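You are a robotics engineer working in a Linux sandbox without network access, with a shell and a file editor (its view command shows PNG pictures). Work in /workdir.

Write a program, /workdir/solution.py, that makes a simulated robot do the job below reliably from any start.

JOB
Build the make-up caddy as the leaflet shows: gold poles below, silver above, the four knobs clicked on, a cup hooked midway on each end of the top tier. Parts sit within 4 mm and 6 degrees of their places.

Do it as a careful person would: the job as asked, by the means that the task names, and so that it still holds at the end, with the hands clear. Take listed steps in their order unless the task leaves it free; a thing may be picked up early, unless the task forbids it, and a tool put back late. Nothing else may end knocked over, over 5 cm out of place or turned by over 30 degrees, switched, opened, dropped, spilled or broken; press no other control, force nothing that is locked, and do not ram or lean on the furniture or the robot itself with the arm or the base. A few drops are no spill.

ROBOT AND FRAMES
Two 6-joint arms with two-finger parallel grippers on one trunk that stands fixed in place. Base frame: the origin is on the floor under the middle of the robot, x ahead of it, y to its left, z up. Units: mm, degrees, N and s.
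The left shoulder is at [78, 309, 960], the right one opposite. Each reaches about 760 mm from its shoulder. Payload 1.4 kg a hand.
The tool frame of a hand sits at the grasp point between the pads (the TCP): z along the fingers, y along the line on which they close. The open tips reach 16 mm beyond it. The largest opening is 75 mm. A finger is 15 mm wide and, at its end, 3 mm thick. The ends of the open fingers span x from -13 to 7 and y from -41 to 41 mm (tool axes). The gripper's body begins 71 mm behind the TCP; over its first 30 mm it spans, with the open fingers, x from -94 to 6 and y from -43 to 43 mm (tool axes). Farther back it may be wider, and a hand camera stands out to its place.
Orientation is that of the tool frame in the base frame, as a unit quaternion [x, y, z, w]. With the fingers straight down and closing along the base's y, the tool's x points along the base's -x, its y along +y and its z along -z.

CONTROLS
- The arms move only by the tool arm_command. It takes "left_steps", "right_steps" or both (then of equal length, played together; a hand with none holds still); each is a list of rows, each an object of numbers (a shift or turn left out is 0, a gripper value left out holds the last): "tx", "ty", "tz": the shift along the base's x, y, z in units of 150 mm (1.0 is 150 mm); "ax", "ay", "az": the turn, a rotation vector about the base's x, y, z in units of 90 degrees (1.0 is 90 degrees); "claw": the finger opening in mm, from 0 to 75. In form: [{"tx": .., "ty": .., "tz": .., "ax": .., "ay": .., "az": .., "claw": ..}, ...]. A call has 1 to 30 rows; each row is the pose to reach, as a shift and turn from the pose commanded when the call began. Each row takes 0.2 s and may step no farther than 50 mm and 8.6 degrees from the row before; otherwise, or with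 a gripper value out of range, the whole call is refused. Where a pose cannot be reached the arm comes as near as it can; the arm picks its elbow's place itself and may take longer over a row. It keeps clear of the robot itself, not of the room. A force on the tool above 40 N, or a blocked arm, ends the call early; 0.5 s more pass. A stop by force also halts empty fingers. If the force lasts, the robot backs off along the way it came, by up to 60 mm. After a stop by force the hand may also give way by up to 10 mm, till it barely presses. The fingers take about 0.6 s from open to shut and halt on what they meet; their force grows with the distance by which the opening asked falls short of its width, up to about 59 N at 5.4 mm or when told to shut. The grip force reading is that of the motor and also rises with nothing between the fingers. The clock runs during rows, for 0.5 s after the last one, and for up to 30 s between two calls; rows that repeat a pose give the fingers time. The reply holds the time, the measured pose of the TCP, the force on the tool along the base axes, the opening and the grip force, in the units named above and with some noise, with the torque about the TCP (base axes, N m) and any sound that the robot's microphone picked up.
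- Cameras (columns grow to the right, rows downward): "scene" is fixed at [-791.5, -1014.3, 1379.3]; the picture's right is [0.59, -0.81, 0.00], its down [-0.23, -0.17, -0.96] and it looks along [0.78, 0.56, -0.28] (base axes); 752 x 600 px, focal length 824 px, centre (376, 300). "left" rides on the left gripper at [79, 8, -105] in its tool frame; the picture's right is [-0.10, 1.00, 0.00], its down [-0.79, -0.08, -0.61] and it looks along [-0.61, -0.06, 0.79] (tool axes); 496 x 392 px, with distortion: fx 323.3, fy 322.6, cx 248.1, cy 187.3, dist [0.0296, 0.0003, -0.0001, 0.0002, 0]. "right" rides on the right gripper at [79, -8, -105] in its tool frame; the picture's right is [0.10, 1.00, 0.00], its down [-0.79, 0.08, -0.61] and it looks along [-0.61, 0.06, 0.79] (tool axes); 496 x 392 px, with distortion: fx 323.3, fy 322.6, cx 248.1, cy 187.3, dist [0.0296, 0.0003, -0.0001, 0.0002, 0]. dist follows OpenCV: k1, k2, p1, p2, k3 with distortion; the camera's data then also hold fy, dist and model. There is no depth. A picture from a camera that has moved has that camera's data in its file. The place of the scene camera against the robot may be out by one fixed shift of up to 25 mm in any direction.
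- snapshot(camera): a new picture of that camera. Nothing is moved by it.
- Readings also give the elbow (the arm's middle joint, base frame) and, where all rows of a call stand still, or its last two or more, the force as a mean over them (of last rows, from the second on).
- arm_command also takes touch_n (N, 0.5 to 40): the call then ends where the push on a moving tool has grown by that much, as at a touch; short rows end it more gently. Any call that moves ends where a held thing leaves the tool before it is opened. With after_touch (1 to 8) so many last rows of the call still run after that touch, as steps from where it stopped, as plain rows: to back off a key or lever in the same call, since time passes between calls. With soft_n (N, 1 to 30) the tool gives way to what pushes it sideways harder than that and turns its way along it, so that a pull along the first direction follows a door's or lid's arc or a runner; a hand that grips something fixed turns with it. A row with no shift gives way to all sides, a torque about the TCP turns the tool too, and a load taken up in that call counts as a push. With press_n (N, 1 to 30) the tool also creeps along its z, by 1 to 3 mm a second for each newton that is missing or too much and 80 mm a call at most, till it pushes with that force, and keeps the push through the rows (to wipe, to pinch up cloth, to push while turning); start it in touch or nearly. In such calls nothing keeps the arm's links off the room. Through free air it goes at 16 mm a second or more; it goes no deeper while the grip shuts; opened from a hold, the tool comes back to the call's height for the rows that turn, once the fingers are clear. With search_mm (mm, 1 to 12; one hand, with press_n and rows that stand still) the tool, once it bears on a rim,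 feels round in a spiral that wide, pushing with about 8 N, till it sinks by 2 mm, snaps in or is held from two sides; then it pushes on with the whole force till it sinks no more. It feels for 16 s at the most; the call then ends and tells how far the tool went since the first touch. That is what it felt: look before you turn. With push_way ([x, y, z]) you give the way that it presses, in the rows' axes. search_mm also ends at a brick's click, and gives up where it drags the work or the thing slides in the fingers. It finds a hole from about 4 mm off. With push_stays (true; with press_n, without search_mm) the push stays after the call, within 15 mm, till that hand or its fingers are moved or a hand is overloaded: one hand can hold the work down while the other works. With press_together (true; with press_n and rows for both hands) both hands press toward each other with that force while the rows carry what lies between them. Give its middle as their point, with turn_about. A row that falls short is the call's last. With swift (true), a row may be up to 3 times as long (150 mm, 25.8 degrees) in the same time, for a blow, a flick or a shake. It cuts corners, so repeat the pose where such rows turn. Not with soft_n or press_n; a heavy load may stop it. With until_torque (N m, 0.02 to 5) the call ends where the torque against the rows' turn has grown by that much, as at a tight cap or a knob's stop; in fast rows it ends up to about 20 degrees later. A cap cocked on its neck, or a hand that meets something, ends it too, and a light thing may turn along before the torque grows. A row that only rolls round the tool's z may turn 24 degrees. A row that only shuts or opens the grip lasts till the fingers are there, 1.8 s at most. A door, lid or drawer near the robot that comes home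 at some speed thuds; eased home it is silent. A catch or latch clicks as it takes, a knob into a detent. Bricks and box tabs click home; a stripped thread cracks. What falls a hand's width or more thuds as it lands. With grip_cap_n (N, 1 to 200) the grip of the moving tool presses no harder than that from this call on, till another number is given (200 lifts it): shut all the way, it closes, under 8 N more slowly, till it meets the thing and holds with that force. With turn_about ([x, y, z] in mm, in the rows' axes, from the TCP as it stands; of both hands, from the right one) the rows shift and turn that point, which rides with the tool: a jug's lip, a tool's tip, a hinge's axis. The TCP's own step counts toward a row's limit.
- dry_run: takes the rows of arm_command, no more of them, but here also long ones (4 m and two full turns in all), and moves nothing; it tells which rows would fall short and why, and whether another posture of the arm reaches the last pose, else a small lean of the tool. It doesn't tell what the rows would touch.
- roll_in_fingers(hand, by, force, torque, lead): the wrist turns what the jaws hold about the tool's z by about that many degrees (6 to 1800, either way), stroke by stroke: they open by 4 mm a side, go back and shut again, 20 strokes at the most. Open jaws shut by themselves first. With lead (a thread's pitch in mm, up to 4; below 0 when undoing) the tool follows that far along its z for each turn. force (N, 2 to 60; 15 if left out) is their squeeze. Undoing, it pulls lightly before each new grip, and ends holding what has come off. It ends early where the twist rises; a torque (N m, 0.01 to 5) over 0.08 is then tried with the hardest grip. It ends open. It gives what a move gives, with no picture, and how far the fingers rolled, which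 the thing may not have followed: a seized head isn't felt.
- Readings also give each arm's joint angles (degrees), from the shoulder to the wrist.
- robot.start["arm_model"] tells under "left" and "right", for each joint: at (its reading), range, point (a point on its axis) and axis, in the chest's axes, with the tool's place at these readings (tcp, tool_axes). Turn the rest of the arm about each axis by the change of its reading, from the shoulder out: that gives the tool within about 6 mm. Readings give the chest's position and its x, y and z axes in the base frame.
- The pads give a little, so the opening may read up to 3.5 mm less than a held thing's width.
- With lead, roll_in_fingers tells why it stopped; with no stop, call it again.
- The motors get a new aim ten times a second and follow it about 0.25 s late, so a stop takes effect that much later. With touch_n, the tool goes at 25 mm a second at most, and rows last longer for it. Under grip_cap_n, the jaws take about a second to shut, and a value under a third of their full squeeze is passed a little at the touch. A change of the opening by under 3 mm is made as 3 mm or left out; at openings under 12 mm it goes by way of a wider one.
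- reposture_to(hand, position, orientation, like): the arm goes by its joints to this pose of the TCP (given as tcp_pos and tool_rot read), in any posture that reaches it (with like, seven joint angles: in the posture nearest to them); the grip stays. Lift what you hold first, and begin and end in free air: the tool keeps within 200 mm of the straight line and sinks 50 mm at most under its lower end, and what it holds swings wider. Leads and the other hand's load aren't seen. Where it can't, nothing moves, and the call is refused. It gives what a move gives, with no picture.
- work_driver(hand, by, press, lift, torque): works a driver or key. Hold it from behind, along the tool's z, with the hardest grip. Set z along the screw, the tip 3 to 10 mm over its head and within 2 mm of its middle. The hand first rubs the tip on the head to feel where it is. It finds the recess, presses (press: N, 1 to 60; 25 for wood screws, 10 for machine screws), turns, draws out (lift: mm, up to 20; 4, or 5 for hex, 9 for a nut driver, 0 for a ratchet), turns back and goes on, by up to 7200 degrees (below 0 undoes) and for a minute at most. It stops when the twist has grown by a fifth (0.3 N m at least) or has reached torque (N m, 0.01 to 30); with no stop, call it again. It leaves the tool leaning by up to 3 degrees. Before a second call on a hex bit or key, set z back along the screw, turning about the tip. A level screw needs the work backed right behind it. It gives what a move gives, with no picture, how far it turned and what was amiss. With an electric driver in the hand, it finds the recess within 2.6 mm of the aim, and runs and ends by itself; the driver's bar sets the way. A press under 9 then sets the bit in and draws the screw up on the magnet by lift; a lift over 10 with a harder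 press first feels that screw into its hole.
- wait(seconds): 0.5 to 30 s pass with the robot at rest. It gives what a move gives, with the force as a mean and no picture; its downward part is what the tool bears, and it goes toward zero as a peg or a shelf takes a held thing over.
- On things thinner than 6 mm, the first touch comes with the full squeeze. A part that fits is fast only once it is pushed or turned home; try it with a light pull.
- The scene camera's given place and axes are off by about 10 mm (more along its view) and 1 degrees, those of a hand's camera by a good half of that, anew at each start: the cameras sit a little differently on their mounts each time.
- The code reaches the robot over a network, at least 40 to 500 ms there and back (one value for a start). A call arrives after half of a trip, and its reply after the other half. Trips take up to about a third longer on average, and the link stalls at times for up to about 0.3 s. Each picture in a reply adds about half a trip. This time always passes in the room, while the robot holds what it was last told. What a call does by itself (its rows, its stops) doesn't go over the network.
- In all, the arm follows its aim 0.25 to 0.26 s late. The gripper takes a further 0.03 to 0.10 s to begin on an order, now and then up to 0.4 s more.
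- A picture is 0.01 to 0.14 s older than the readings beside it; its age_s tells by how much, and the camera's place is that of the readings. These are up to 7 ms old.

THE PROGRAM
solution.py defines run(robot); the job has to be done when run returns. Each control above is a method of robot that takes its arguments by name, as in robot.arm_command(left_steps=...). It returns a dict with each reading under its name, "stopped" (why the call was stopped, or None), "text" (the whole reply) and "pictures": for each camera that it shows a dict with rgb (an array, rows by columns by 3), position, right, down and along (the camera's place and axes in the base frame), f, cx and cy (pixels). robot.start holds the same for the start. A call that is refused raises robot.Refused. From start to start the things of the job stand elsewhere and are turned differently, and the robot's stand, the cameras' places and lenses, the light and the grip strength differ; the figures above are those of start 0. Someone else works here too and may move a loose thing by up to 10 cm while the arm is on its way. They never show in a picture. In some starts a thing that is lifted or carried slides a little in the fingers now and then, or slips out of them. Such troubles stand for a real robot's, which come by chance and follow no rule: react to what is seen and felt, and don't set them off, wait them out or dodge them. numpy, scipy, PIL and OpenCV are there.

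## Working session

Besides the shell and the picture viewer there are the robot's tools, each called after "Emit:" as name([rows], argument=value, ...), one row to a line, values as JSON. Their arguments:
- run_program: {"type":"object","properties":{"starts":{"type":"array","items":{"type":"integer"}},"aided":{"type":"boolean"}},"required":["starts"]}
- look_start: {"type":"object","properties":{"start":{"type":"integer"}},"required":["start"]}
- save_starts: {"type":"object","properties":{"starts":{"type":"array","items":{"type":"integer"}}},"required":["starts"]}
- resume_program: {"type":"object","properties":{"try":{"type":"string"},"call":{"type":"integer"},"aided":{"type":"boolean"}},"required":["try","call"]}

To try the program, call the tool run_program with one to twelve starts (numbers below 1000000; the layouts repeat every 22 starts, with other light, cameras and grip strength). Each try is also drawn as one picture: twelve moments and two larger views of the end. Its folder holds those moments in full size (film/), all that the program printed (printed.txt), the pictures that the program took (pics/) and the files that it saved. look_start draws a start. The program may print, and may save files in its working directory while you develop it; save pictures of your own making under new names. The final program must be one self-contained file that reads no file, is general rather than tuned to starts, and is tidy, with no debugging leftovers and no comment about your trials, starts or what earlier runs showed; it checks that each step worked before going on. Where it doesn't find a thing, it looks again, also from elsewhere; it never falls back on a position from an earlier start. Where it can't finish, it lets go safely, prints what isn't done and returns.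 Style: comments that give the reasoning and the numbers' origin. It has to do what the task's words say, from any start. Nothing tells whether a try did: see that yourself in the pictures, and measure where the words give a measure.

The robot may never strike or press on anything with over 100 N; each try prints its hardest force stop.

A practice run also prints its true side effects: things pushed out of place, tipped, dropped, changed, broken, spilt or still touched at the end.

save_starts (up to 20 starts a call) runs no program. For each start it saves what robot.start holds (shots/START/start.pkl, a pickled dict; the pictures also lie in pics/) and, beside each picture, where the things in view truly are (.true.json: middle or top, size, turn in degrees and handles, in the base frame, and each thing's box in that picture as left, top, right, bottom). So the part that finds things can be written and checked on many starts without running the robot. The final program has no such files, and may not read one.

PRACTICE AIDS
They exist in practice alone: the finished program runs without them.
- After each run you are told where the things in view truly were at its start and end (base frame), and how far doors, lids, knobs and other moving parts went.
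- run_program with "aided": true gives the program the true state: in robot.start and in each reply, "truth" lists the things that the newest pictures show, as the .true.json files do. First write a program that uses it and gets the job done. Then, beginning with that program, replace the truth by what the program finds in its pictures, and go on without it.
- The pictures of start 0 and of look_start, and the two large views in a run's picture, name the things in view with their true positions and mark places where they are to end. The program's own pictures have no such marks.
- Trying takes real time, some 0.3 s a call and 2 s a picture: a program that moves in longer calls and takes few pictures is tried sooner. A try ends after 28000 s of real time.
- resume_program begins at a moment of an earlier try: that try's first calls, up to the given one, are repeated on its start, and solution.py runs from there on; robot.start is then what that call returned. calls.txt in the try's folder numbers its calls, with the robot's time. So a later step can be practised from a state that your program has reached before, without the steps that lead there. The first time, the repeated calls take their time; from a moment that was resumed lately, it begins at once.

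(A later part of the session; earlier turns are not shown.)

```bash
cd /workdir; ls dev dev/src runs | head -120; wc -l dev/src/*.py
```

```text
dev:
__pycache__
ba.py
build.py
caddy.py
crop.py
dbg.py
e1.py
ed.py
fake.py
lib0.py
mont.py
runner.py
src
summ.py
t1.py
t10.py
t11.py
t12.py
t13.py
t14.py
t15.py
t16.py
t17.py
t18.py
t19.py
t2.py
t20.py
t3.py
t4.py
t5.py
t6.py
t7.py
t8.py
t9.py
top.py
vis0.py

dev/src:
10_geometry.py
20_shapes.py
30_filter.py
40_vision.py
50_finding.py
60_arm.py
70_planning.py
80_bench.py
90_job.py

runs:
002_start1
003_start0
004_start0
004_start19
005_start12
005_start18
005_start2
005_start9
006_start1
006_start10
006_start11
006_start16
006_start17
006_start2
006_start3
006_start6
006_start7
006_start8
007_start0
007_start2
008_start0
008_start3
009_start0
010_start0
011_start1
011_start11
011_start12
011_start16
011_start18
011_start2
011_start3
011_start8
012_start0
013_start0
013_start3
   175 dev/src/10_geometry.py
   171 dev/src/20_shapes.py
   105 dev/src/30_filter.py
   237 dev/src/40_vision.py
   166 dev/src/50_finding.py
    67 dev/src/60_arm.py
   288 dev/src/70_planning.py
   362 dev/src/80_bench.py
   492 dev/src/90_job.py
  2063 total
```

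```bash
cd /workdir; cat dev/src/10_geometry.py dev/src/20_shapes.py dev/src/30_filter.py
```

```text
"""Builds the three-tier make-up caddy with two soft arms and their hand cameras.

The arms' readings are centimetres off at the fingertips, and the fits are tighter than a
millimetre. So everything is done by sight: outlines of known parts are matched to the edges in
the hand cameras' pictures, and one Kalman filter holds the parts' poses together with the errors
of the arms. While one hand fits a part, the other watches from the side.

Units are mm and degrees. A pose is a 4 x 4 matrix; most functions also take stacks of them.
"""
import collections
import copy
import functools
import itertools
import math

import cv2
import numpy as np
from scipy.sparse.csgraph import dijkstra
from scipy.spatial import cKDTree
from scipy.spatial.transform import Rotation

X, Y, Z = 0, 1, 2


# ---------------------------------------------------------------------------------------- poses

def shift(x=0.0, y=0.0, z=0.0):
    x, y, z = np.broadcast_arrays(x, y, z)
    T = np.tile(np.eye(4), x.shape + (1, 1))
    T[..., X, 3], T[..., Y, 3], T[..., Z, 3] = x, y, z
    return T


def turn(axis, degrees):
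    a, i, j = np.radians(degrees), (axis + 1) % 3, (axis + 2) % 3
    T = np.tile(np.eye(4), np.shape(a) + (1, 1))
    T[..., i, i] = T[..., j, j] = np.cos(a)
    T[..., j, i], T[..., i, j] = np.sin(a), -np.sin(a)
    return T


def pose(axes, place):
    """The pose with these (nearly) square axes as its columns."""
    u, _, v = np.linalg.svd(axes)
    T = shift(*place)
    T[:3, :3] = u @ v
    return T


def inverse(T):
    out = np.array(T)
    out[..., :3, :3] = np.swapaxes(T[..., :3, :3], -1, -2)
    out[..., :3, 3:] = -out[..., :3, :3] @ T[..., :3, 3:]
    return out


def apply(T, points):
    points = np.asarray(points, float)
    place = T[..., None, :3, 3] if points.ndim > 1 else T[..., :3, 3]
    return points @ np.swapaxes(T[..., :3, :3], -1, -2) + place


def twist(v):
    """The pose for a shift v[:3] and a rotation vector v[3:]."""
    T = shift(*v[:3])
    T[:3, :3] = cv2.Rodrigues(np.radians(np.asarray(v[3:], float)))[0]
    return T


def untwist(T):
    return np.r_[T[:3, 3], Rotation.from_matrix(T[:3, :3]).as_rotvec(degrees=True)]


def step_between(A, B):
    """The shift and the turn about A's origin that lead from A to B, in the outer axes."""
    return np.r_[B[:3, 3] - A[:3, 3], untwist(B @ inverse(A))[3:]]


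def stepped(A, step):
    T = twist(np.r_[0, 0, 0, step[3:]]) @ A
    T[:3, 3] = A[:3, 3] + step[:3]
    return T


def adjoint(T):
    """Carries a small twist from T's own frame to the outer one."""
    R, out = T[:3, :3], np.zeros((6, 6))
    out[:3, :3] = out[3:, 3:] = R
    out[:3, 3:] = np.radians(cross(T[:3, 3], R.T).T)
    return out


def cross(a, b):
    return a[..., [Y, Z, X]] * b[..., [Z, X, Y]] - a[..., [Z, X, Y]] * b[..., [Y, Z, X]]


def norm(v):
    return np.sqrt((v * v).sum(-1))


def unit(v):
    return v / (norm(v)[..., None] + 1e-9)


def grid(*ranges):
    """Every combination of the values, as one flat array for each range."""
    return [a.ravel() for a in np.meshgrid(*ranges, indexing="ij")]


# ------------------------------------------------------------------------------ the arms' build

# Lengths and ranges from robot.start["arm_model"]. The joints are counted so that both arms obey
# the same formulas: yaw, shoulder, elbow, wrist pitch, wrist side, roll.
SIDES = {"left": 1, "right": -1}
UPPER_ARM, FOREARM, ELBOW_BEND, WRIST, HAND, TCP_OFFSET = 264.0, 252.24, 13.76, 74.0, 166.3, 44.0
JOINT_AXES = (Z, Y, Y, Y, X, Z)
JOINT_LOW = np.array([-148, -88, ELBOW_BEND + 12, -88, -88, -118])   # the elbow never quite straight
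JOINT_HIGH = np.array([148, 118, 175, 88, 88, 118])
DOWN = turn(Y, 180)
FLANGE_TO_TOOL = shift(-TCP_OFFSET, 0, -HAND) @ DOWN


def shoulder(side):
    return np.array([60.0, 300.0 * side, 960.0])


def link_steps(side, q):
    """From each joint's frame to the next."""
    q = np.moveaxis(q, -1, 0)
    return [shift(*shoulder(side)) @ turn(Z, q[0]),
            shift(x=20) @ turn(Y, q[1]),
            shift(z=UPPER_ARM) @ turn(Y, q[2] - ELBOW_BEND),
            shift(z=FOREARM) @ turn(Y, q[3] + ELBOW_BEND - 180),
            shift(z=-WRIST) @ turn(X, q[4]),
            turn(Z, q[5])]


def link_frames(side, q):
    """The six joints' frames, and the tool's as the last."""
    return list(itertools.accumulate(link_steps(side, q) + [FLANGE_TO_TOOL], np.matmul))


def forward(side, q):
    return link_frames(side, q)[-1]


def backward(side, T):
    """The joints for a tool pose, elbow up. Out of reach, the elbow comes out straight."""
    flange = T @ inverse(FLANGE_TO_TOOL)
    x, y, z = np.moveaxis(flange[..., :3, 3] - shoulder(side), -1, 0)
    yaw = np.degrees(np.arctan2(y, x))
    M = turn(Z, -yaw) @ flange
    pitch = np.arctan2(M[..., 0, 2], M[..., 2, 2])
    out, up = np.hypot(x, y) - 20 + WRIST * np.sin(pitch), z + WRIST * np.cos(pitch)
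    cosine = (out ** 2 + up ** 2 - UPPER_ARM ** 2 - FOREARM ** 2) / (2 * UPPER_ARM * FOREARM)
    elbow = np.arccos(np.clip(cosine, -1, 1))
    lean = np.arctan2(out, up) - np.arctan2(FOREARM * np.sin(elbow), UPPER_ARM + FOREARM * np.cos(elbow))
    rest = np.degrees([lean, elbow, pitch - lean - elbow, np.arcsin(np.clip(-M[..., 1, 2], -1, 1)),
                       np.arctan2(M[..., 1, 0], M[..., 1, 1])])
    return np.stack([yaw, *rest], -1) + [0, 0, ELBOW_BEND, 180 - ELBOW_BEND, 0, 0]


def joint_margin(q):
    return np.minimum(q - JOINT_LOW, JOINT_HIGH - q).min(-1)


def pointing(heading, tilt):
    """Fingers that close level, tilted from straight down toward the heading, camera behind."""
    return turn(Z, heading) @ turn(Y, -np.asarray(tilt)) @ DOWN


def camera_mount(side):
    """The hand camera in the tool frame, as the task gives it."""
    axes = [[-0.0974 * side, 0.9952, 0], [-0.787, -0.077 * side, -0.612], [-0.609, -0.0598 * side, 0.7907]]
    return pose(np.transpose(axes), [79.3, 7.9 * side, -104.6])
# --------------------------------------------------------------------------------------- shapes

OUTLINE, BORE, CREASE = 1, 2, 3     # how an edge shows: against the background, dark inside, anyhow


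class Shape:
    """A mesh of lofts. A loft is a list of (ring of points, how that ring shows as an edge); it runs
    from the underside outward, up and inward, so that all faces look out."""

    def __init__(self, *lofts):
        points, faces, edges = [], [], []
        for loft in lofts:
            n, first_point, first_face = len(loft[0][0]), len(points), len(faces)
            for ring, _ in loft:
                points.extend(ring)
            for k, i in itertools.product(range(len(loft) - 1), range(n)):
                j, p, f = (i + 1) % n, first_point + k * n, first_face + k * n
                faces.append([p + i, p + j, p + n + j, p + n + i])
                edges.append([p + j, p + n + j, f + i, f + j, 0])
                if k:
                    edges.append([p + i, p + j, f + i, f - n + i, loft[k][1]])
        self.points, self.faces, self.edges = np.array(points), np.array(faces), np.array(edges)
        corners = self.points[self.faces]
        self.normals = cross(corners[:, 2] - corners[:, 0], corners[:, 3] - corners[:, 1])
        self.face_middles = corners.mean(1)
        self.middle = (self.points.min(0) + self.points.max(0)) / 2
        self.radius = norm(self.points - self.middle).max()

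    def facing(self, eye):
        return ((eye - self.face_middles) * self.normals).sum(1) > 0

    def skin(self, spacing):
        """Points all over the surface, about this far apart."""
        cloud = []
        for a, b, c, d in self.points[self.faces]:
            u, v = (np.linspace(0, 1, int(2 * length / spacing) + 2)
                    for length in (max(norm(b - a), norm(c - d)), max(norm(d - a), norm(c - b))))
            u, v = (w[:, None] for w in grid(u, v))
            cloud.append((a * (1 - u) + b * u) * (1 - v) + (d * (1 - u) + c * u) * v)
        cloud = np.concatenate(cloud)
        return cloud[np.unique(np.round(cloud / spacing), axis=0, return_index=True)[1]]


def round_loft(profile, at=(0, 0), n=20):
    """From (radius, height[, edge]) rows. The polygon is widened to the circle's mean radius."""
    a, widen = np.arange(n) * 2 * np.pi / n, 2 / (1 + math.cos(math.pi / n))
    ring = np.c_[np.cos(a), np.sin(a), np.zeros(n)] * widen
    return [(ring * max(r, 0.001) + [*at, z], sum(edge)) for r, z, *edge in profile]


def square_loft(half_x, half_y, radius, profile, at=(0, 0)):
    """A rectangle with round corners, from (inset, height[, edge]) rows; it is capped at both ends."""
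    a = np.pi / 2 * np.add(*grid(range(4), np.linspace(0, 1, 4)))
    signs = np.repeat([(1, 1), (-1, 1), (-1, -1), (1, -1)], 4, axis=0)
    rings = []
    for inset, z, *edge in profile:
        r = max(radius - inset, 0.01)
        xy = signs * [half_x - inset - r, half_y - inset - r] + r * np.c_[np.cos(a), np.sin(a)]
        rings.append((np.c_[xy + at, np.full(16, z)], sum(edge)))
    return capped(rings)


def capped(rings):
    first, last = ((r.mean(0) + 0.001 * (r - r.mean(0)), 0) for r in (rings[0][0], rings[-1][0]))
    return [first, *rings, last]


def box(x, y, z):
    """The eight corners for three (from, to) pairs."""
    return np.array(list(itertools.product(x, y, z)), float)


# ---------------------------------------------------------------------------------------- parts

# All sizes were measured by fitting these shapes to close pictures of the kit.
TRAY_X, TRAY_Y, WALL = 100.0, 60.0, 2.0                 # half sizes of the base and the tiers
CORNERS = [(88.0, 48.0), (-88.0, 48.0), (-88.0, -48.0), (88.0, -48.0)]   # the poles' axes
BASE_RIM, SOCKET_TOP, SOCKET_FLOOR, TIER_RIM, BOSS_TOP = 42.0, 40.5, 21.0, 25.5, 12.5
POLE_RADIUS, PIN_RADIUS = 7.0, 3.8
GOLD_SHOULDER, GOLD_TIP, SILVER_SHOULDER, SILVER_TIP = 89.0, 118.0, 65.3, 87.0
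BALL_RADIUS, BALL_HEIGHT, STEM_RADIUS = 10.5, 25.5, 7.7
CUP_X, CUP_Y, CUP_RIM, HOOK_X, HOOK_TOP, LIP_END = 17.0, 22.2, 42.0, 25.1, 44.5, 28.0
MAT_X, MAT_Y, MAT_THICKNESS, MAT_TOP = 160.0, 380.0, 9.0, 754.0
ROW_X, ROW_YS, PEG_YS = -115.0, (189.0, 241.0, 293.0, 345.0), (-75.0, -25.0, 25.0, 75.0)


def tray_shape(bottom, rim, boss):
    walls = square_loft(TRAY_X, TRAY_Y, 8, [(3, bottom), (0.9, bottom + 0.9), (0, bottom + 3), (0, rim),
                                            (WALL, rim), (WALL, bottom + 2)])
    return Shape(walls, *(round_loft([(0, bottom + 2), *boss, (0, boss[-1][1])], at, 16) for at in CORNERS))


def pole_shape(shoulder_height, tip):
    return Shape(round_loft([(0, 0), (POLE_RADIUS, 0), (POLE_RADIUS, shoulder_height, CREASE),
                             (PIN_RADIUS, shoulder_height), (PIN_RADIUS, tip - 2.3), (1.4, tip), (0, tip)]))


def knob_shape():
    arc = np.linspace(-math.acos(STEM_RADIUS / BALL_RADIUS), np.pi / 2, 12)
    ball = [(BALL_RADIUS * math.cos(a), BALL_HEIGHT + BALL_RADIUS * math.sin(a)) for a in arc]
    return Shape(round_loft([(0, 12), (4.2, 12), (4.2, 0, BORE), (STEM_RADIUS, 0), *ball]))


def cup_shape():
    """The hook is on the +x side: a plate on the rim, and a lip that hangs from it."""
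    return Shape(square_loft(CUP_X, CUP_Y, 5, [(1, 0), (0, 1), (0, CUP_RIM), (2.8, CUP_RIM), (2.8, 2)]),
                 square_loft(5.3, 18.4, 0.5, [(0, CUP_RIM), (0, HOOK_TOP)], (HOOK_X - 5.3, 0)),
                 square_loft(1.0, 18.4, 0.5, [(0, LIP_END), (0, CUP_RIM)], (HOOK_X - 1, 0)))


# A finger's cross sections in the tool frame: z, then x of its front and back, then y of its
# inner and outer face counted from the pad.
FINGER = np.array([(-62, 5, -75, 4, 24), (-45, 5, -63.7, 3.3, 22.7), (-9.4, 5.4, -30.5, 0.8, 7.6),
                   (16, 6.5, -7.2, -0.2, 2.4)])


def finger_shape(side):
    rings = [np.array([[front, side * outer, z], [back, side * outer, z], [back, side * inner, z],
                       [front, side * inner, z]])[::side] for z, front, back, inner, outer in FINGER]
    return Shape(capped([(ring, 0) for ring in rings]))


class Kind:
    """What all parts of one sort share. `colour` weighs red, green and blue so that the part stands out."""

    def __init__(self, name, shape, colour=None):
        self.name, self.shape, self.colour = name, shape, colour
        self.skin = shape.skin(2.5 if shape.radius < 200 else 100)


PINK, GOLDEN, GREEN, DARK = (1.5, -2.0, 0.5), (0.9, 0.4, -1.3), (-1.6, 1.6, 0.0), (-0.4, -0.4, -0.4)
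BASE = Kind("base", tray_shape(15.5, BASE_RIM, [(10, 17.5), (10, 41), (8, 41), (6.9, 39.2, BORE), (6.9, 21)]), PINK)
TIER = Kind("tier", tray_shape(0, TIER_RIM, [(8, 2), (8, BOSS_TOP), (3.9, BOSS_TOP, BORE), (3.9, 2.5)]))
GOLD = Kind("gold pole", pole_shape(GOLD_SHOULDER, GOLD_TIP), GOLDEN)
SILVER = Kind("silver pole", pole_shape(SILVER_SHOULDER, SILVER_TIP))
KNOB = Kind("knob", knob_shape(), PINK)
CUP = Kind("cup", cup_shape(), PINK)
MAT = Kind("mat", Shape(square_loft(MAT_X, MAT_Y, 0.1, [(0, -0.1), (0, 0)])), GREEN)
HOLDER = Kind("holder", Shape(round_loft([(0, 0), (12.7, 0), (12.7, 18), (0, 18)])), GOLDEN)
PEG = Kind("peg", Shape(round_loft([(0, 0), (3.8, 0), (3.8, 8), (0, 8)])), GOLDEN)
FINGERS = {side: Kind("finger", finger_shape(side), DARK) for side in (1, -1)}
BALL = unit(np.random.default_rng(0).normal(size=(100, 3)))         # points all over a unit sphere
BASE.skin = np.concatenate([BASE.skin] + [8 * BALL + [x, y, 8] for x, y in CORNERS])    # its grey feet


def arm_blocks(side, width):
    """Convex blocks that cover an arm, as (index into link_frames, corners)."""
    blocks = [(6, box((-94, 8), (-55, 55), (-101, -59))), (6, box((-80, -8), (-36, 36), (-190, -101))),
              (6, box((70, 100), (9 * side - 16, 9 * side + 16), (-134, -103))),
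              (6, box((-8, 75), (-15, 15), (-130, -108))),
              (3, box((-35, 75), (-35, 35), (-110, 30))), (2, box((-35, 75), (-35, 35), (-30, FOREARM))),
              (1, box((-35, 35), (-40, 40), (0, UPPER_ARM + 35))), (0, box((-50, 55), (-50, 50), (-110, 40)))]
    for s, k in itertools.product((1, -1), range(3)):
        blocks.append((6, FINGERS[s].shape.points[4 * k + 4:4 * k + 12] + [0, s * width / 2, 0]))
    return blocks


@functools.cache
def arm_balls(side, width):
    """Balls that fill an arm, as rows of (index into link_frames, x, y, z, radius)."""
    balls = [(6, x, y, -82, 21) for x in (-73, -43, -14) for y in (-28, 0, 28)]
    balls += [(6, 85, 9 * side + y, -119, 12) for y in (-7, 7)] + [(6, x, 6 * side, -119, 11) for x in (10, 28, 46, 64)]
    balls += [(6, -44, 0, -125, 36), (6, -44, 0, -165, 36), (3, 0, 0, 0, 45), (3, 0, 0, -70, 42), (3, 45, 0, -70, 42)]
    balls += [(2, -45 * (1 - k / 4), 0, FOREARM * k / 5, 45) for k in range(5)]
    balls += [(1, 0, 0, UPPER_ARM * k / 4, 50) for k in (2, 3, 4)]
    for z in (14.5, 11, 6, 0, -8, -18, -30, -44, -56):
        front, back, inner, outer = (np.interp(z, FINGER[:, 0], FINGER[:, k]) for k in range(1, 5))
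        r = max(1.5, (outer - inner) / 2)
        for x, s in zip(*grid(np.linspace(front - r, back + r, 4 if z > -20 else 5), (1, -1))):
            balls.append((6, x, s * (width / 2 + inner + r), z, r))
    return np.array(balls)
# -------------------------------------------------------------------------- the Kalman filter

def spread(along, about):
    """A covariance from the standard deviations along and about x, y and z (one number for all three)."""
    return np.diag(np.r_[np.broadcast_to(along, 3), np.broadcast_to(about, 3)] ** 2.0)


class Belief:
    """The joint covariance of all uncertain poses, each with six numbers in its own frame."""

    def __init__(self):
        self.guesses, self.P = [], np.zeros((0, 0))

    def saved(self):
        return [guess.T for guess in self.guesses], self.P.copy()

    def restore(self, saved):
        for guess, T in zip(self.guesses, saved[0]):
            guess.T = T
        self.P = saved[1].copy()

    def forget_from(self, count):
        del self.guesses[count:]
        self.P = self.P[:6 * count, :6 * count].copy()

    def follow(self, chain):
        """The pose at the end of a chain of poses and guesses, and how the state twists it."""
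        T, J = np.eye(4), np.zeros((6, len(self.P)))
        for link in chain:
            if isinstance(link, Guess):
                T = T @ link.T
                J[:, link.slot] = adjoint(T)
            else:
                T = T @ link
        return T, J


class Guess:
    """An uncertain pose."""

    def __init__(self, belief, T, covariance):
        self.belief, self.slot = belief, slice(len(belief.P), len(belief.P) + 6)
        belief.guesses.append(self)
        belief.P = np.pad(belief.P, (0, 6))
        self.reset(T, covariance)

    def reset(self, T, covariance):
        self.fade(0)
        self.T = T
        self.loosen(covariance)

    def fade(self, share):
        self.belief.P[self.slot] *= share
        self.belief.P[:, self.slot] *= share

    def loosen(self, covariance):
        self.belief.P[self.slot, self.slot] += covariance


def end_of(chain):
    T = np.eye(4)
    for link in chain:
        T = T @ (link.T if isinstance(link, Guess) else link)
    return T


class Thing:
    """A part, posed in the frame of what carries it: the mat, a hand or another part."""

    def __init__(self, belief, kind, parent, T, covariance):
        self.kind, self.parent, self.guess = kind, parent, Guess(belief, T, covariance)
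        self.seated = False         # whether it is home in its parent, so that they move as one

    def chain(self):
        return (self.parent.chain() if self.parent else []) + [self.guess]

    @property
    def T(self):
        return end_of(self.chain())

    @property
    def middle(self):
        return apply(self.T, self.kind.shape.middle)

    def doubt(self, along, about, frame=None):
        """A covariance along and about a frame's axes; by default the base's axes through the middle."""
        to_own = adjoint(inverse(self.T) @ (shift(*self.middle) if frame is None else frame))
        return to_own @ spread(along, about) @ to_own.T

    def loosen(self, *doubt):
        self.guess.loosen(self.doubt(*doubt))

    def put(self, parent, T, *doubt):
        """Starts anew at T, carried by this parent."""
        self.parent = parent
        self.guess.reset(inverse(parent.T) @ T, spread(0, 0))
        self.loosen(*doubt)

    def root(self):
        """What moves when this thing is pushed. A cup slides along the wall that it hangs on."""
        return self.parent.root() if self.seated and self.kind is not CUP else self

    def rides_on(self, other):
        return self is other or self.parent is other or (
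            isinstance(self.parent, Thing) and self.parent.rides_on(other))
```

```bash
cd /workdir; cat dev/src/40_vision.py dev/src/50_finding.py
```

```text
# ------------------------------------------------------------------------------------- pictures

class View:
    """A hand camera's picture, with the chain that poses the camera and what the arms hide in it."""

    def __init__(self, picture, balance, chain, blocks):
        self.chain, self.T = chain, end_of(chain)
        self.height, self.width = picture["rgb"].shape[:2]
        self.f, self.c = np.array([picture["f"], picture["fy"]]), np.array([picture["cx"], picture["cy"]])
        self.k1 = picture["dist"][0]
        self.rgb = picture["rgb"] * balance
        self.soft, self.chroma = cv2.GaussianBlur(self.rgb, (0, 0), 0.8), chroma(self.rgb)
        self.free_depth = np.full((self.height, self.width), 1e4, np.float32)
        for corners in blocks:
            if norm(corners.mean(0) - self.T[:3, 3]) > 35:          # not this camera's own housing
                self.cover(apply(inverse(self.T), corners))
        # Their own edges must not be taken for a part's, so the arms hide 3 px more all round.
        self.free_depth = cv2.erode(self.free_depth, np.ones((7, 7), np.uint8))

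    def cover(self, corners):
        a, b = np.array(list(itertools.combinations(corners, 2))).transpose(1, 0, 2)
        cloud = np.concatenate([a + t * (b - a) for t in np.linspace(0, 1, 9)])
        cloud = cloud[cloud[:, Z] > 8]
        if len(cloud) > 2:
            mask = np.zeros(self.free_depth.shape, np.uint8)
            cv2.fillConvexPoly(mask, cv2.convexHull(self.pixels(cloud).round().astype(np.int32)), 1)
            self.free_depth[mask > 0] = np.minimum(self.free_depth[mask > 0], cloud[:, Z].min())

    def pixels(self, seen):
        """Where points in the camera's frame show. Of the distortion only k1 amounts to anything."""
        xy = seen[..., :2] / np.maximum(seen[..., 2:], 1)
        return self.c + self.f * xy * (1 + self.k1 * np.minimum((xy * xy).sum(-1, keepdims=True), 1.5))

    def rays(self, pixels):
        xy = (pixels - self.c) / self.f
        return np.c_[xy / (1 + self.k1 * (xy * xy).sum(-1, keepdims=True)), np.ones(len(xy))]

    def shows(self, pixels, depth):
        column, row = np.moveaxis(pixels.round().astype(int), -1, 0)
        inside = (column > 3) & (row > 3) & (column < self.width - 4) & (row < self.height - 4) & (depth > 20)
        return inside & (depth < self.free_depth[row * inside, column * inside])


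def sample(image, pixels):
    pixels = pixels.astype(np.float32)
    return cv2.remap(image, pixels[..., 0], pixels[..., 1], cv2.INTER_LINEAR, borderMode=cv2.BORDER_REPLICATE)


def chroma(rgb):
    """Red and blue against green, as logarithms: shade does not change them."""
    soft = cv2.GaussianBlur(rgb, (0, 0), 1.0) + 8
    return np.log(soft[..., 0] / soft[..., 1]), np.log(soft[..., 2] / soft[..., 1])


def white_balance(pictures):
    """Gains that take out a camera's colour cast: the bright, nearly grey pixels are table and wall."""
    rgb = np.concatenate([picture["rgb"] for picture in pictures]).astype(np.float32)
    (red, blue), light = chroma(rgb), rgb.mean(2)
    grey = (light > np.percentile(light, 60)) & (light < 250) & (abs(red) < 0.25) & (abs(blue) < 0.3)
    return np.exp(np.float32([-np.median(red[grey]), 0, -np.median(blue[grey]) - 0.05]))


# -------------------------------------------------------------- matching outlines to pictures

CLEAR = 0.08        # a step of this share of the light is a sure edge
CHANCE = 0.35       # the share of a misplaced outline that still meets some edge


def front_triangles(shape, seen_pose):
    faces = shape.faces[shape.facing(inverse(seen_pose)[:3, 3])]
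    return apply(seen_pose, shape.points)[np.r_[faces[:, [0, 1, 2]], faces[:, [0, 2, 3]]]]


def behind(triangles, points):
    """Which points lie over 1 mm behind one of the triangles; all in the camera's frame."""
    a, b, c = triangles.transpose(1, 0, 2)
    rays, inside = points.astype(np.float32), True
    for p, q in ((a, b), (b, c), (c, a)):
        inside = inside & (rays @ cross(p, q).T.astype(np.float32) < 0)
    i, j = np.nonzero(inside)
    normal = cross(b[j] - a[j], c[j] - a[j])
    share = (normal * a[j]).sum(1) / (normal * points[i]).sum(1)
    hidden = np.zeros(len(points), bool)
    hidden[i[(1 - share) * norm(points[i]) > 1]] = True
    return hidden


class Sighting:
    """The edge points that one thing should show in one view, and the edges found near them."""

    def __init__(self, view, thing, seen_pose, own_triangles, other_triangles):
        self.view, self.thing, shape = view, thing, thing.kind.shape
        front = shape.facing(inverse(seen_pose)[:3, 3])
        start, end, face, other_face, shows_as = shape.edges.T
        rim = front[face] != front[other_face]
        corners = apply(seen_pose, shape.points)
        used = np.flatnonzero(rim | ((shows_as > 0) & front[face]))
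        # One point every 3 px or so; the long outlines need fewer.
        a, b = corners[start[used]], corners[end[used]]
        depth = np.maximum((a[:, Z] + b[:, Z]) / 2, shape.radius)
        length = np.minimum(norm(view.pixels(a) - view.pixels(b)), norm(a - b) * view.f[0] / depth)
        marks = np.arange(1.5, length.sum(), np.clip(shape.radius / 25, 3, 6))
        k = np.searchsorted(np.cumsum(length), marks)
        points = a[k] + ((np.cumsum(length)[k] - marks) / length[k])[:, None] * (b - a)[k]
        pixels, edge = view.pixels(points), used[k]
        along = unit(view.pixels(points + 0.5 * unit(b - a)[k]) - pixels)
        across = np.c_[-along[:, 1], along[:, 0]]
        outward = across * np.where(front[face[edge]], 1, -1)[:, None]
        keep = view.shows(pixels, points[:, Z])
        keep[keep] = ~behind(np.concatenate([own_triangles, *other_triangles]), points[keep])
        outline = keep & rim[edge]
        outline[outline] = ~behind(own_triangles, 3000 * view.rays((pixels + 2 * outward)[outline]))
        keep &= outline | (shows_as[edge] > 0)
        self.points = apply(inverse(seen_pose), points[keep])
        self.pixels, self.depth = pixels[keep], points[keep, Z]
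        self.normals = np.where(outline[:, None], outward, across)[keep]
        self.shows_as = np.where(outline, OUTLINE, shows_as[edge])[keep]

    def strength(self, rise, level, shows_as):
        """How much the rises in colour along the normals look like the expected edges, as a share of the light."""
        brighter = rise.mean(2)
        strength = np.sqrt(brighter ** 2 + 2 * ((rise - brighter[..., None]) ** 2).sum(2))
        strength[shows_as == BORE] = brighter[shows_as == BORE]
        if self.thing.kind.colour:
            strength[shows_as == OUTLINE] = -rise[shows_as == OUTLINE] @ self.thing.kind.colour
        return strength / (level.mean(2) + 25)

    def votes(self, motions):
        """For each motion of the thing, how many more of its points then lie near edges than by chance."""
        every = len(self.points) // 40 + 1
        seen = apply(inverse(self.view.T) @ motions @ self.thing.T, self.points[::every]).swapaxes(0, 1)
        pixels, normals = self.view.pixels(seen), self.normals[::every, None]
        before, after = (sample(self.view.soft, pixels + k * normals) for k in (-1.5, 1.5))
        clear = np.clip(self.strength(after - before, (after + before) / 2, self.shows_as[::every]) / CLEAR, 0, 1)
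        return every * ((clear - CHANCE) * self.view.shows(pixels, seen[..., Z])).sum(0)

    def search(self, reach):
        """Finds for each point the likeliest edge within `reach` px along its normal."""
        half = int(max(2, reach / 2.5))                 # the filter's half width, in half pixels
        offsets = np.arange(-2 * math.ceil(reach) - half - 2, 2 * math.ceil(reach) + half + 3) / 2
        line = self.pixels[:, None] + offsets[:, None] * self.normals[:, None]
        along = (self.normals[:, ::-1] * [-1.2, 1.2])[:, None]
        profile = sum(sample(self.view.rgb, line + k * along) for k in (-1, 0, 1)) / 3
        sums = np.cumsum(np.pad(profile, ((0, 0), (1, 0), (0, 0))), 1)
        before, after = sums[:, half:-half - 1] - sums[:, :-2 * half - 1], sums[:, 2 * half + 1:] - sums[:, half + 1:-half]
        offsets, line = offsets[half:-half], line[:, half:-half]
        strength = self.strength((after - before) / half, profile[:, half:-half], self.shows_as)
        left, middle, right = strength[:, :-2], strength[:, 1:-1], strength[:, 2:]
        peak = (middle >= left) & (middle > right) & (middle > 0.018)       # above the grain
        peak &= self.view.shows(line[:, 1:-1], self.depth[:, None])
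        merit = peak * np.minimum(middle, 0.15) * np.exp(-0.5 * (offsets[1:-1] / (0.6 * reach)) ** 2)
        best = np.arange(len(merit)), merit.argmax(1)
        curve = np.minimum(left[best] - 2 * middle[best] + right[best], -1e-9)
        offset = offsets[1:-1][best[1]] + np.clip(0.25 * (left[best] - right[best]) / curve, -0.5, 0.5)
        self.found = self.pixels + offset[:, None] * self.normals
        self.weights = peak[best] * np.minimum(middle[best] / CLEAR, 1)
        self.reach = reach

    def geometry(self, belief):
        """The points in the camera's frame, their pixels' slopes by a twist of the thing, and its slope."""
        (camera, J_camera), (T, J_thing) = belief.follow(self.view.chain), belief.follow(self.thing.chain())
        seen_pose = inverse(camera) @ T
        seen = apply(seen_pose, self.points)
        scaled = self.normals * self.view.f / seen[:, Z:]
        slope = np.c_[scaled, -(scaled * seen[:, :Z]).sum(1) / seen[:, Z]] @ seen_pose[:3, :3]
        slope = np.c_[slope, np.radians(cross(self.points, slope))]
        return seen, slope, adjoint(inverse(T)) @ (J_thing - J_camera)

    def doubt(self, belief):
        """By how many pixels the points may be off (one standard deviation)."""
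        _, slope, J = self.geometry(belief)
        return np.sqrt(np.percentile(((slope @ (J @ belief.P @ J.T)) * slope).sum(1), 80) + 1e-9)

    def evidence(self, belief, tolerance):
        """The normal equations that this sighting adds. Points beyond the tolerance fade out."""
        seen, slope, J = self.geometry(belief)
        miss = ((self.view.pixels(seen) - self.found) * self.normals).sum(1)
        self.hits = (abs(miss) < 1.0) * np.minimum(2 * self.weights, 1)
        weights = self.weights / (1 + (miss / tolerance) ** 2) ** 2 / tolerance ** 2
        # Neighbouring points share their errors, so no sighting counts as more than 40 of them.
        weights *= min(1, 40 / (self.weights.sum() + 1e-9))
        # Blur makes outlines swell or shrink by some 0.25 px; that is solved for and dropped.
        slope = np.c_[slope, self.shows_as == OUTLINE]
        H, g = slope.T @ (slope * weights[:, None]), slope.T @ (weights * miss)
        swell = H[:6, 6] / (H[6, 6] + 0.25 ** -2)
        return J.T @ (H[:6, :6] - np.outer(swell, H[6, :6])) @ J, J.T @ (g[:6] - swell * g[6])


def sightings(view, things, wanted):
    """The sightings of the wanted things; `things` maps all that may hide them to their poses."""
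    view.T = end_of(view.chain)
    order, seen_poses = list(things), inverse(view.T) @ np.array(list(things.values()))
    middles = np.array([apply(T, thing.kind.shape.middle) for thing, T in zip(order, seen_poses)])
    sizes = np.arcsin(np.minimum(1, [thing.kind.shape.radius for thing in order] / norm(middles)))
    triangles = functools.cache(lambda k: front_triangles(order[k].kind.shape, seen_poses[k]))
    found = []
    for k in np.flatnonzero(np.arccos(unit(middles)[:, Z]) - sizes < 0.8):      # half the picture's diagonal
        if order[k] in wanted:
            near = np.flatnonzero(np.arccos(unit(middles) @ unit(middles[k])) < sizes + sizes[k])
            others = [triangles(j) for j in near if j != k and order[j].kind is not MAT]
            found.append(Sighting(view, order[k], seen_poses[k], triangles(k), others))
    return [s for s in found if len(s.points) >= 6]


def fit(belief, views, things, wanted, widest=30):
    """An iterated Kalman update by the outlines of the wanted things. The search for edges begins as
    wide as the doubt asks and narrows to 2 px. Gives the last sightings."""
    before, size = [g.T for g in belief.guesses], len(belief.P)
    change, limit, doubts = np.zeros(size), widest / 0.7, {}
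    while True:
        poses = {thing: thing.T for thing in things}
        seen = [s for view in views for s in sightings(view, poses, wanted)]
        for s in seen:
            if (s.view, s.thing) not in doubts:
                doubts[s.view, s.thing] = 2 + 2.5 * s.doubt(belief)
        if not seen:
            return seen
        last = limit == 2
        limit = max(2, min(limit * 0.7, max(doubts.values())))
        for s in seen:
            s.search(min(limit, doubts[s.view, s.thing]))
        for narrowing in (1.0, 0.6, 0.4):
            H, g = map(sum, zip(*(s.evidence(belief, max(0.8, narrowing * s.reach)) for s in seen)))
            gain = np.eye(size) + belief.P @ H
            change = np.linalg.solve(gain, belief.P @ (H @ change - g))
            for guess, T in zip(belief.guesses, before):
                guess.T = T @ twist(change[guess.slot])
        if last:
            P = np.linalg.solve(gain, belief.P)
            belief.P = (P + P.T) / 2
            return seen


def agreement(seen, *things):
    """The share of the things' edge points that lie on edges, and how many points there are."""
    hits = np.concatenate([[]] + [s.hits for s in seen if s.thing in things])
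    return hits.sum() / max(len(hits), 1), len(hits)
# ------------------------------------------------------------------------------- finding parts

CELL = 2.0          # the overhead maps' mm per cell


def colour_mask(view, colour):
    """Where the picture has a kind's colour. The limits lie midway between the kit's colours."""
    red, blue = view.chroma
    if colour is PINK:
        return (red > 0.2) & (blue > -0.07)
    if colour is GOLDEN:
        return (red > -0.15) & (blue < -0.5)
    return (red < -0.12) & (blue < -0.09)


def silhouette(view, thing):
    mask = np.zeros((view.height, view.width), np.uint8)
    seen = apply(inverse(view.T) @ thing.T, thing.kind.shape.points)
    if (seen[:, Z] > 20).sum() > 2:
        cv2.fillConvexPoly(mask, cv2.convexHull(view.pixels(seen[seen[:, Z] > 20]).round().astype(np.int32)), 1)
    return mask


def grown(mask, pixels):
    return cv2.dilate(mask, cv2.getStructuringElement(cv2.MORPH_ELLIPSE, (2 * pixels + 1,) * 2))


def overhead(views, kind, cells, known):
    """What the views show at these cells of a level plane, as a mean over the views. What really lies
    in the plane adds up; the rest smears out. For a coloured kind it is the share of views that show
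    the colour. For the others it is the edges, as complex numbers that turn twice as fast as they do."""
    total, count = 0, 0
    for view in views:
        seen = apply(inverse(view.T), cells)
        pixels = view.pixels(seen)
        valid = view.shows(pixels, seen[..., Z])
        alike = [silhouette(view, thing) for thing in known if thing.kind.colour is kind.colour]
        if alike:
            valid &= sample(grown(np.max(alike, 0), 3), pixels) == 0
        if kind.colour:
            value = sample(colour_mask(view, kind.colour).astype(np.float32), pixels)
        else:
            down, across = np.gradient(np.log(sample(view.rgb.mean(2), pixels) + 20))
            slope = down + 1j * across
            value = slope ** 2 / (abs(slope) ** 2 + 0.03 ** 2)
        total, count = total + value * valid, count + valid
    return total / (count + 0.5)


def template(kind, T):
    """What `overhead` gives for a part at pose T above the origin."""
    half = int((kind.shape.radius + 14) / CELL)
    inside = np.zeros((2 * half + 1,) * 2, np.uint8)
    cells = apply(T, kind.shape.points)[:, [Y, X]] / CELL + half
    cv2.fillConvexPoly(inside, cv2.convexHull((cells * 16).astype(np.int32)), 1, shift=4)
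    if kind.colour:
        ring = cv2.dilate(inside, np.ones((11, 11))) - cv2.dilate(inside, np.ones((3, 3)))
        return inside / inside.sum() - ring / ring.sum()
    down, across = np.gradient(cv2.GaussianBlur(inside.astype(float), (0, 0), 1.2))
    edges = (down + 1j * across) ** 2
    return edges / abs(edges).sum()


def resting_poses(kind):
    """The ways a part can rest on a level top, with its middle above the origin."""
    turns = [np.eye(4)]
    if kind in (GOLD, SILVER):
        turns.append(turn(Y, 90))
    if kind is KNOB:        # on its ball and the end of its stem
        turns.insert(0, turn(Y, 90 - math.degrees(math.asin((BALL_RADIUS - STEM_RADIUS) / BALL_HEIGHT))))
    if kind is CUP:
        turns += [turn(Y, -90), turn(X, 90), turn(X, -90), turn(Y, math.degrees(math.atan2(LIP_END, HOOK_X - CUP_X)))]
    poses = []
    for T in turns:
        x, y, _ = apply(T, kind.shape.middle)
        poses.append(shift(-x, -y, 0 if kind is BASE else -apply(T, kind.shape.points)[:, Z].min()) @ T)
    return poses


def correlate(image, kernel):
    parts = (np.real, np.imag) if np.iscomplexobj(image) else (np.real,)
    return sum(cv2.filter2D(part(image).astype(np.float32), -1, part(kernel).astype(np.float32),
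                            borderType=cv2.BORDER_CONSTANT) for part in parts)


def rough_poses(views, kind, xs, ys, floor, known):
    """Yields the likeliest places of a part that rests on this floor within the two ranges, each
    as a list of poses to try."""
    xs, ys, rests = np.arange(*xs, CELL), np.arange(*ys, CELL), resting_poses(kind)
    yaws = np.arange(0, 180, 4 if kind in (BASE, TIER) else 10)
    scores, best_yaws, maps = [], [], {}
    for rest in rests:
        heights = apply(rest, kind.shape.points)[:, Z]
        level = 8 * round((heights.max() if kind is TIER else (heights.min() + heights.max()) / 2) / 8)
        if level not in maps:
            cells = np.stack(np.meshgrid(xs, ys, [floor + level], indexing="ij"), -1)[:, :, 0]
            maps[level] = overhead(views, kind, cells, known) ** (3 if kind.colour else 1)
        by_yaw = np.array([correlate(maps[level], template(kind, turn(Z, yaw) @ rest)) for yaw in yaws])
        scores.append(by_yaw.max(0))
        best_yaws.append(yaws[by_yaw.argmax(0)])
    # The maps tell little of which way round a small part lies; the outlines decide that.
    spins = (0,) if kind in (BASE, TIER) else (0, 180) if kind in (GOLD, SILVER) else (0, 90, 180, 270)
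    best, gap = np.max(scores, 0), int(0.8 * kind.shape.radius / CELL)
    while best.max() > 0.05:
        i, j = np.unravel_index(best.argmax(), best.shape)
        yield [shift(xs[i], ys[j], floor) @ turn(Z, yaw[i, j] + spin) @ rest
               for rest, score, yaw in zip(rests, scores, best_yaws) if score[i, j] > 0.6 * best[i, j]
               for spin in spins]
        best[max(i - gap, 0):i + gap + 1, max(j - gap, 0):j + gap + 1] = 0


def colour_agreement(views, thing, others):
    """How well a thing's silhouette and the patch of its colour overlap, other things apart."""
    shared = total = 0
    for view in views:
        inside = silhouette(view, thing)
        counted = (grown(inside, 6) > 0) & (view.free_depth > norm(thing.middle - view.T[:3, 3]))
        if not counted.any():
            continue
        for other in others:
            if other.kind is not MAT and (other.kind.colour is PINK or other.kind in (GOLD, SILVER)) and (
                    norm(other.middle - thing.middle) < 130 + other.kind.shape.radius):
                counted &= grown(silhouette(view, other), 2) == 0
        coloured, inside = colour_mask(view, thing.kind.colour or GREEN)[counted], inside[counted] > 0
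        if thing.kind.colour:
            shared, total = shared + (coloured & inside).sum(), total + (coloured | inside).sum()
        else:
            shared, total = shared + (~coloured & inside).sum(), total + inside.sum()
    return shared / max(total, 1) if thing.kind is not SILVER else 1      # silver mirrors the mat


def match(views, kind, T, known, covariance):
    """Fits a part from pose T on, with the cameras held fixed. Gives (merit from 0 to 1, pose)."""
    belief, middle = Belief(), shift(*kind.shape.middle)
    pivot = Thing(belief, kind, None, shift(*(T @ middle)[:3, 3]), covariance)
    thing = Thing(belief, kind, pivot, inverse(pivot.T) @ T, spread(0, 0))
    share, count = agreement(fit(belief, views, known + [thing], [thing]), thing)
    if any(norm(thing.middle - other.middle) < min(0.6 * min(kind.shape.radius, other.kind.shape.radius), 20 + 50 * (
            kind in (BASE, TIER))) for other in known if other.kind.shape.radius < 1.5 * kind.shape.radius):
        return 0, thing.T
    return share * count / (count + 10) * colour_agreement(views, thing, known), thing.T


def best_match(views, kind, poses, known, covariance):
    """Tries all the poses on the four nearest views that show the place, and the best two on eight."""
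    def distance(view):
        seen = apply(inverse(view.T) @ poses[0], kind.shape.middle)
        return norm(seen) + 1000 * (not view.shows(view.pixels(seen), seen[Z]))

    views = [copy.copy(view) for view in sorted(views, key=distance)[:8]]
    for view in views:
        view.chain = [view.T]
    for count in (4, 8):
        results = sorted((match(views[:count], kind, T, known, covariance) for T in poses), key=lambda r: -r[0])
        poses = [T for _, T in results[:2]]
    return results[0]


def rough_mat(views):
    """The mat lies about square to the robot; this finds the place that covers the most green."""
    xs, ys = np.arange(100, 1000, 10.0), np.arange(-800, 800, 10.0)
    cells = np.stack(np.meshgrid(xs, ys, [MAT_TOP], indexing="ij"), -1)[:, :, 0]
    green = np.minimum(overhead(views, MAT, cells, []), 0.6).astype(np.float32)
    covered = cv2.boxFilter(green, -1, (int(MAT_Y / 5) + 1, int(MAT_X / 5) + 1), borderType=cv2.BORDER_CONSTANT)
    i, j = np.unravel_index(covered.argmax(), covered.shape)
    return shift(xs[i], ys[j], MAT_TOP) if covered.max() > 0.15 else None
```

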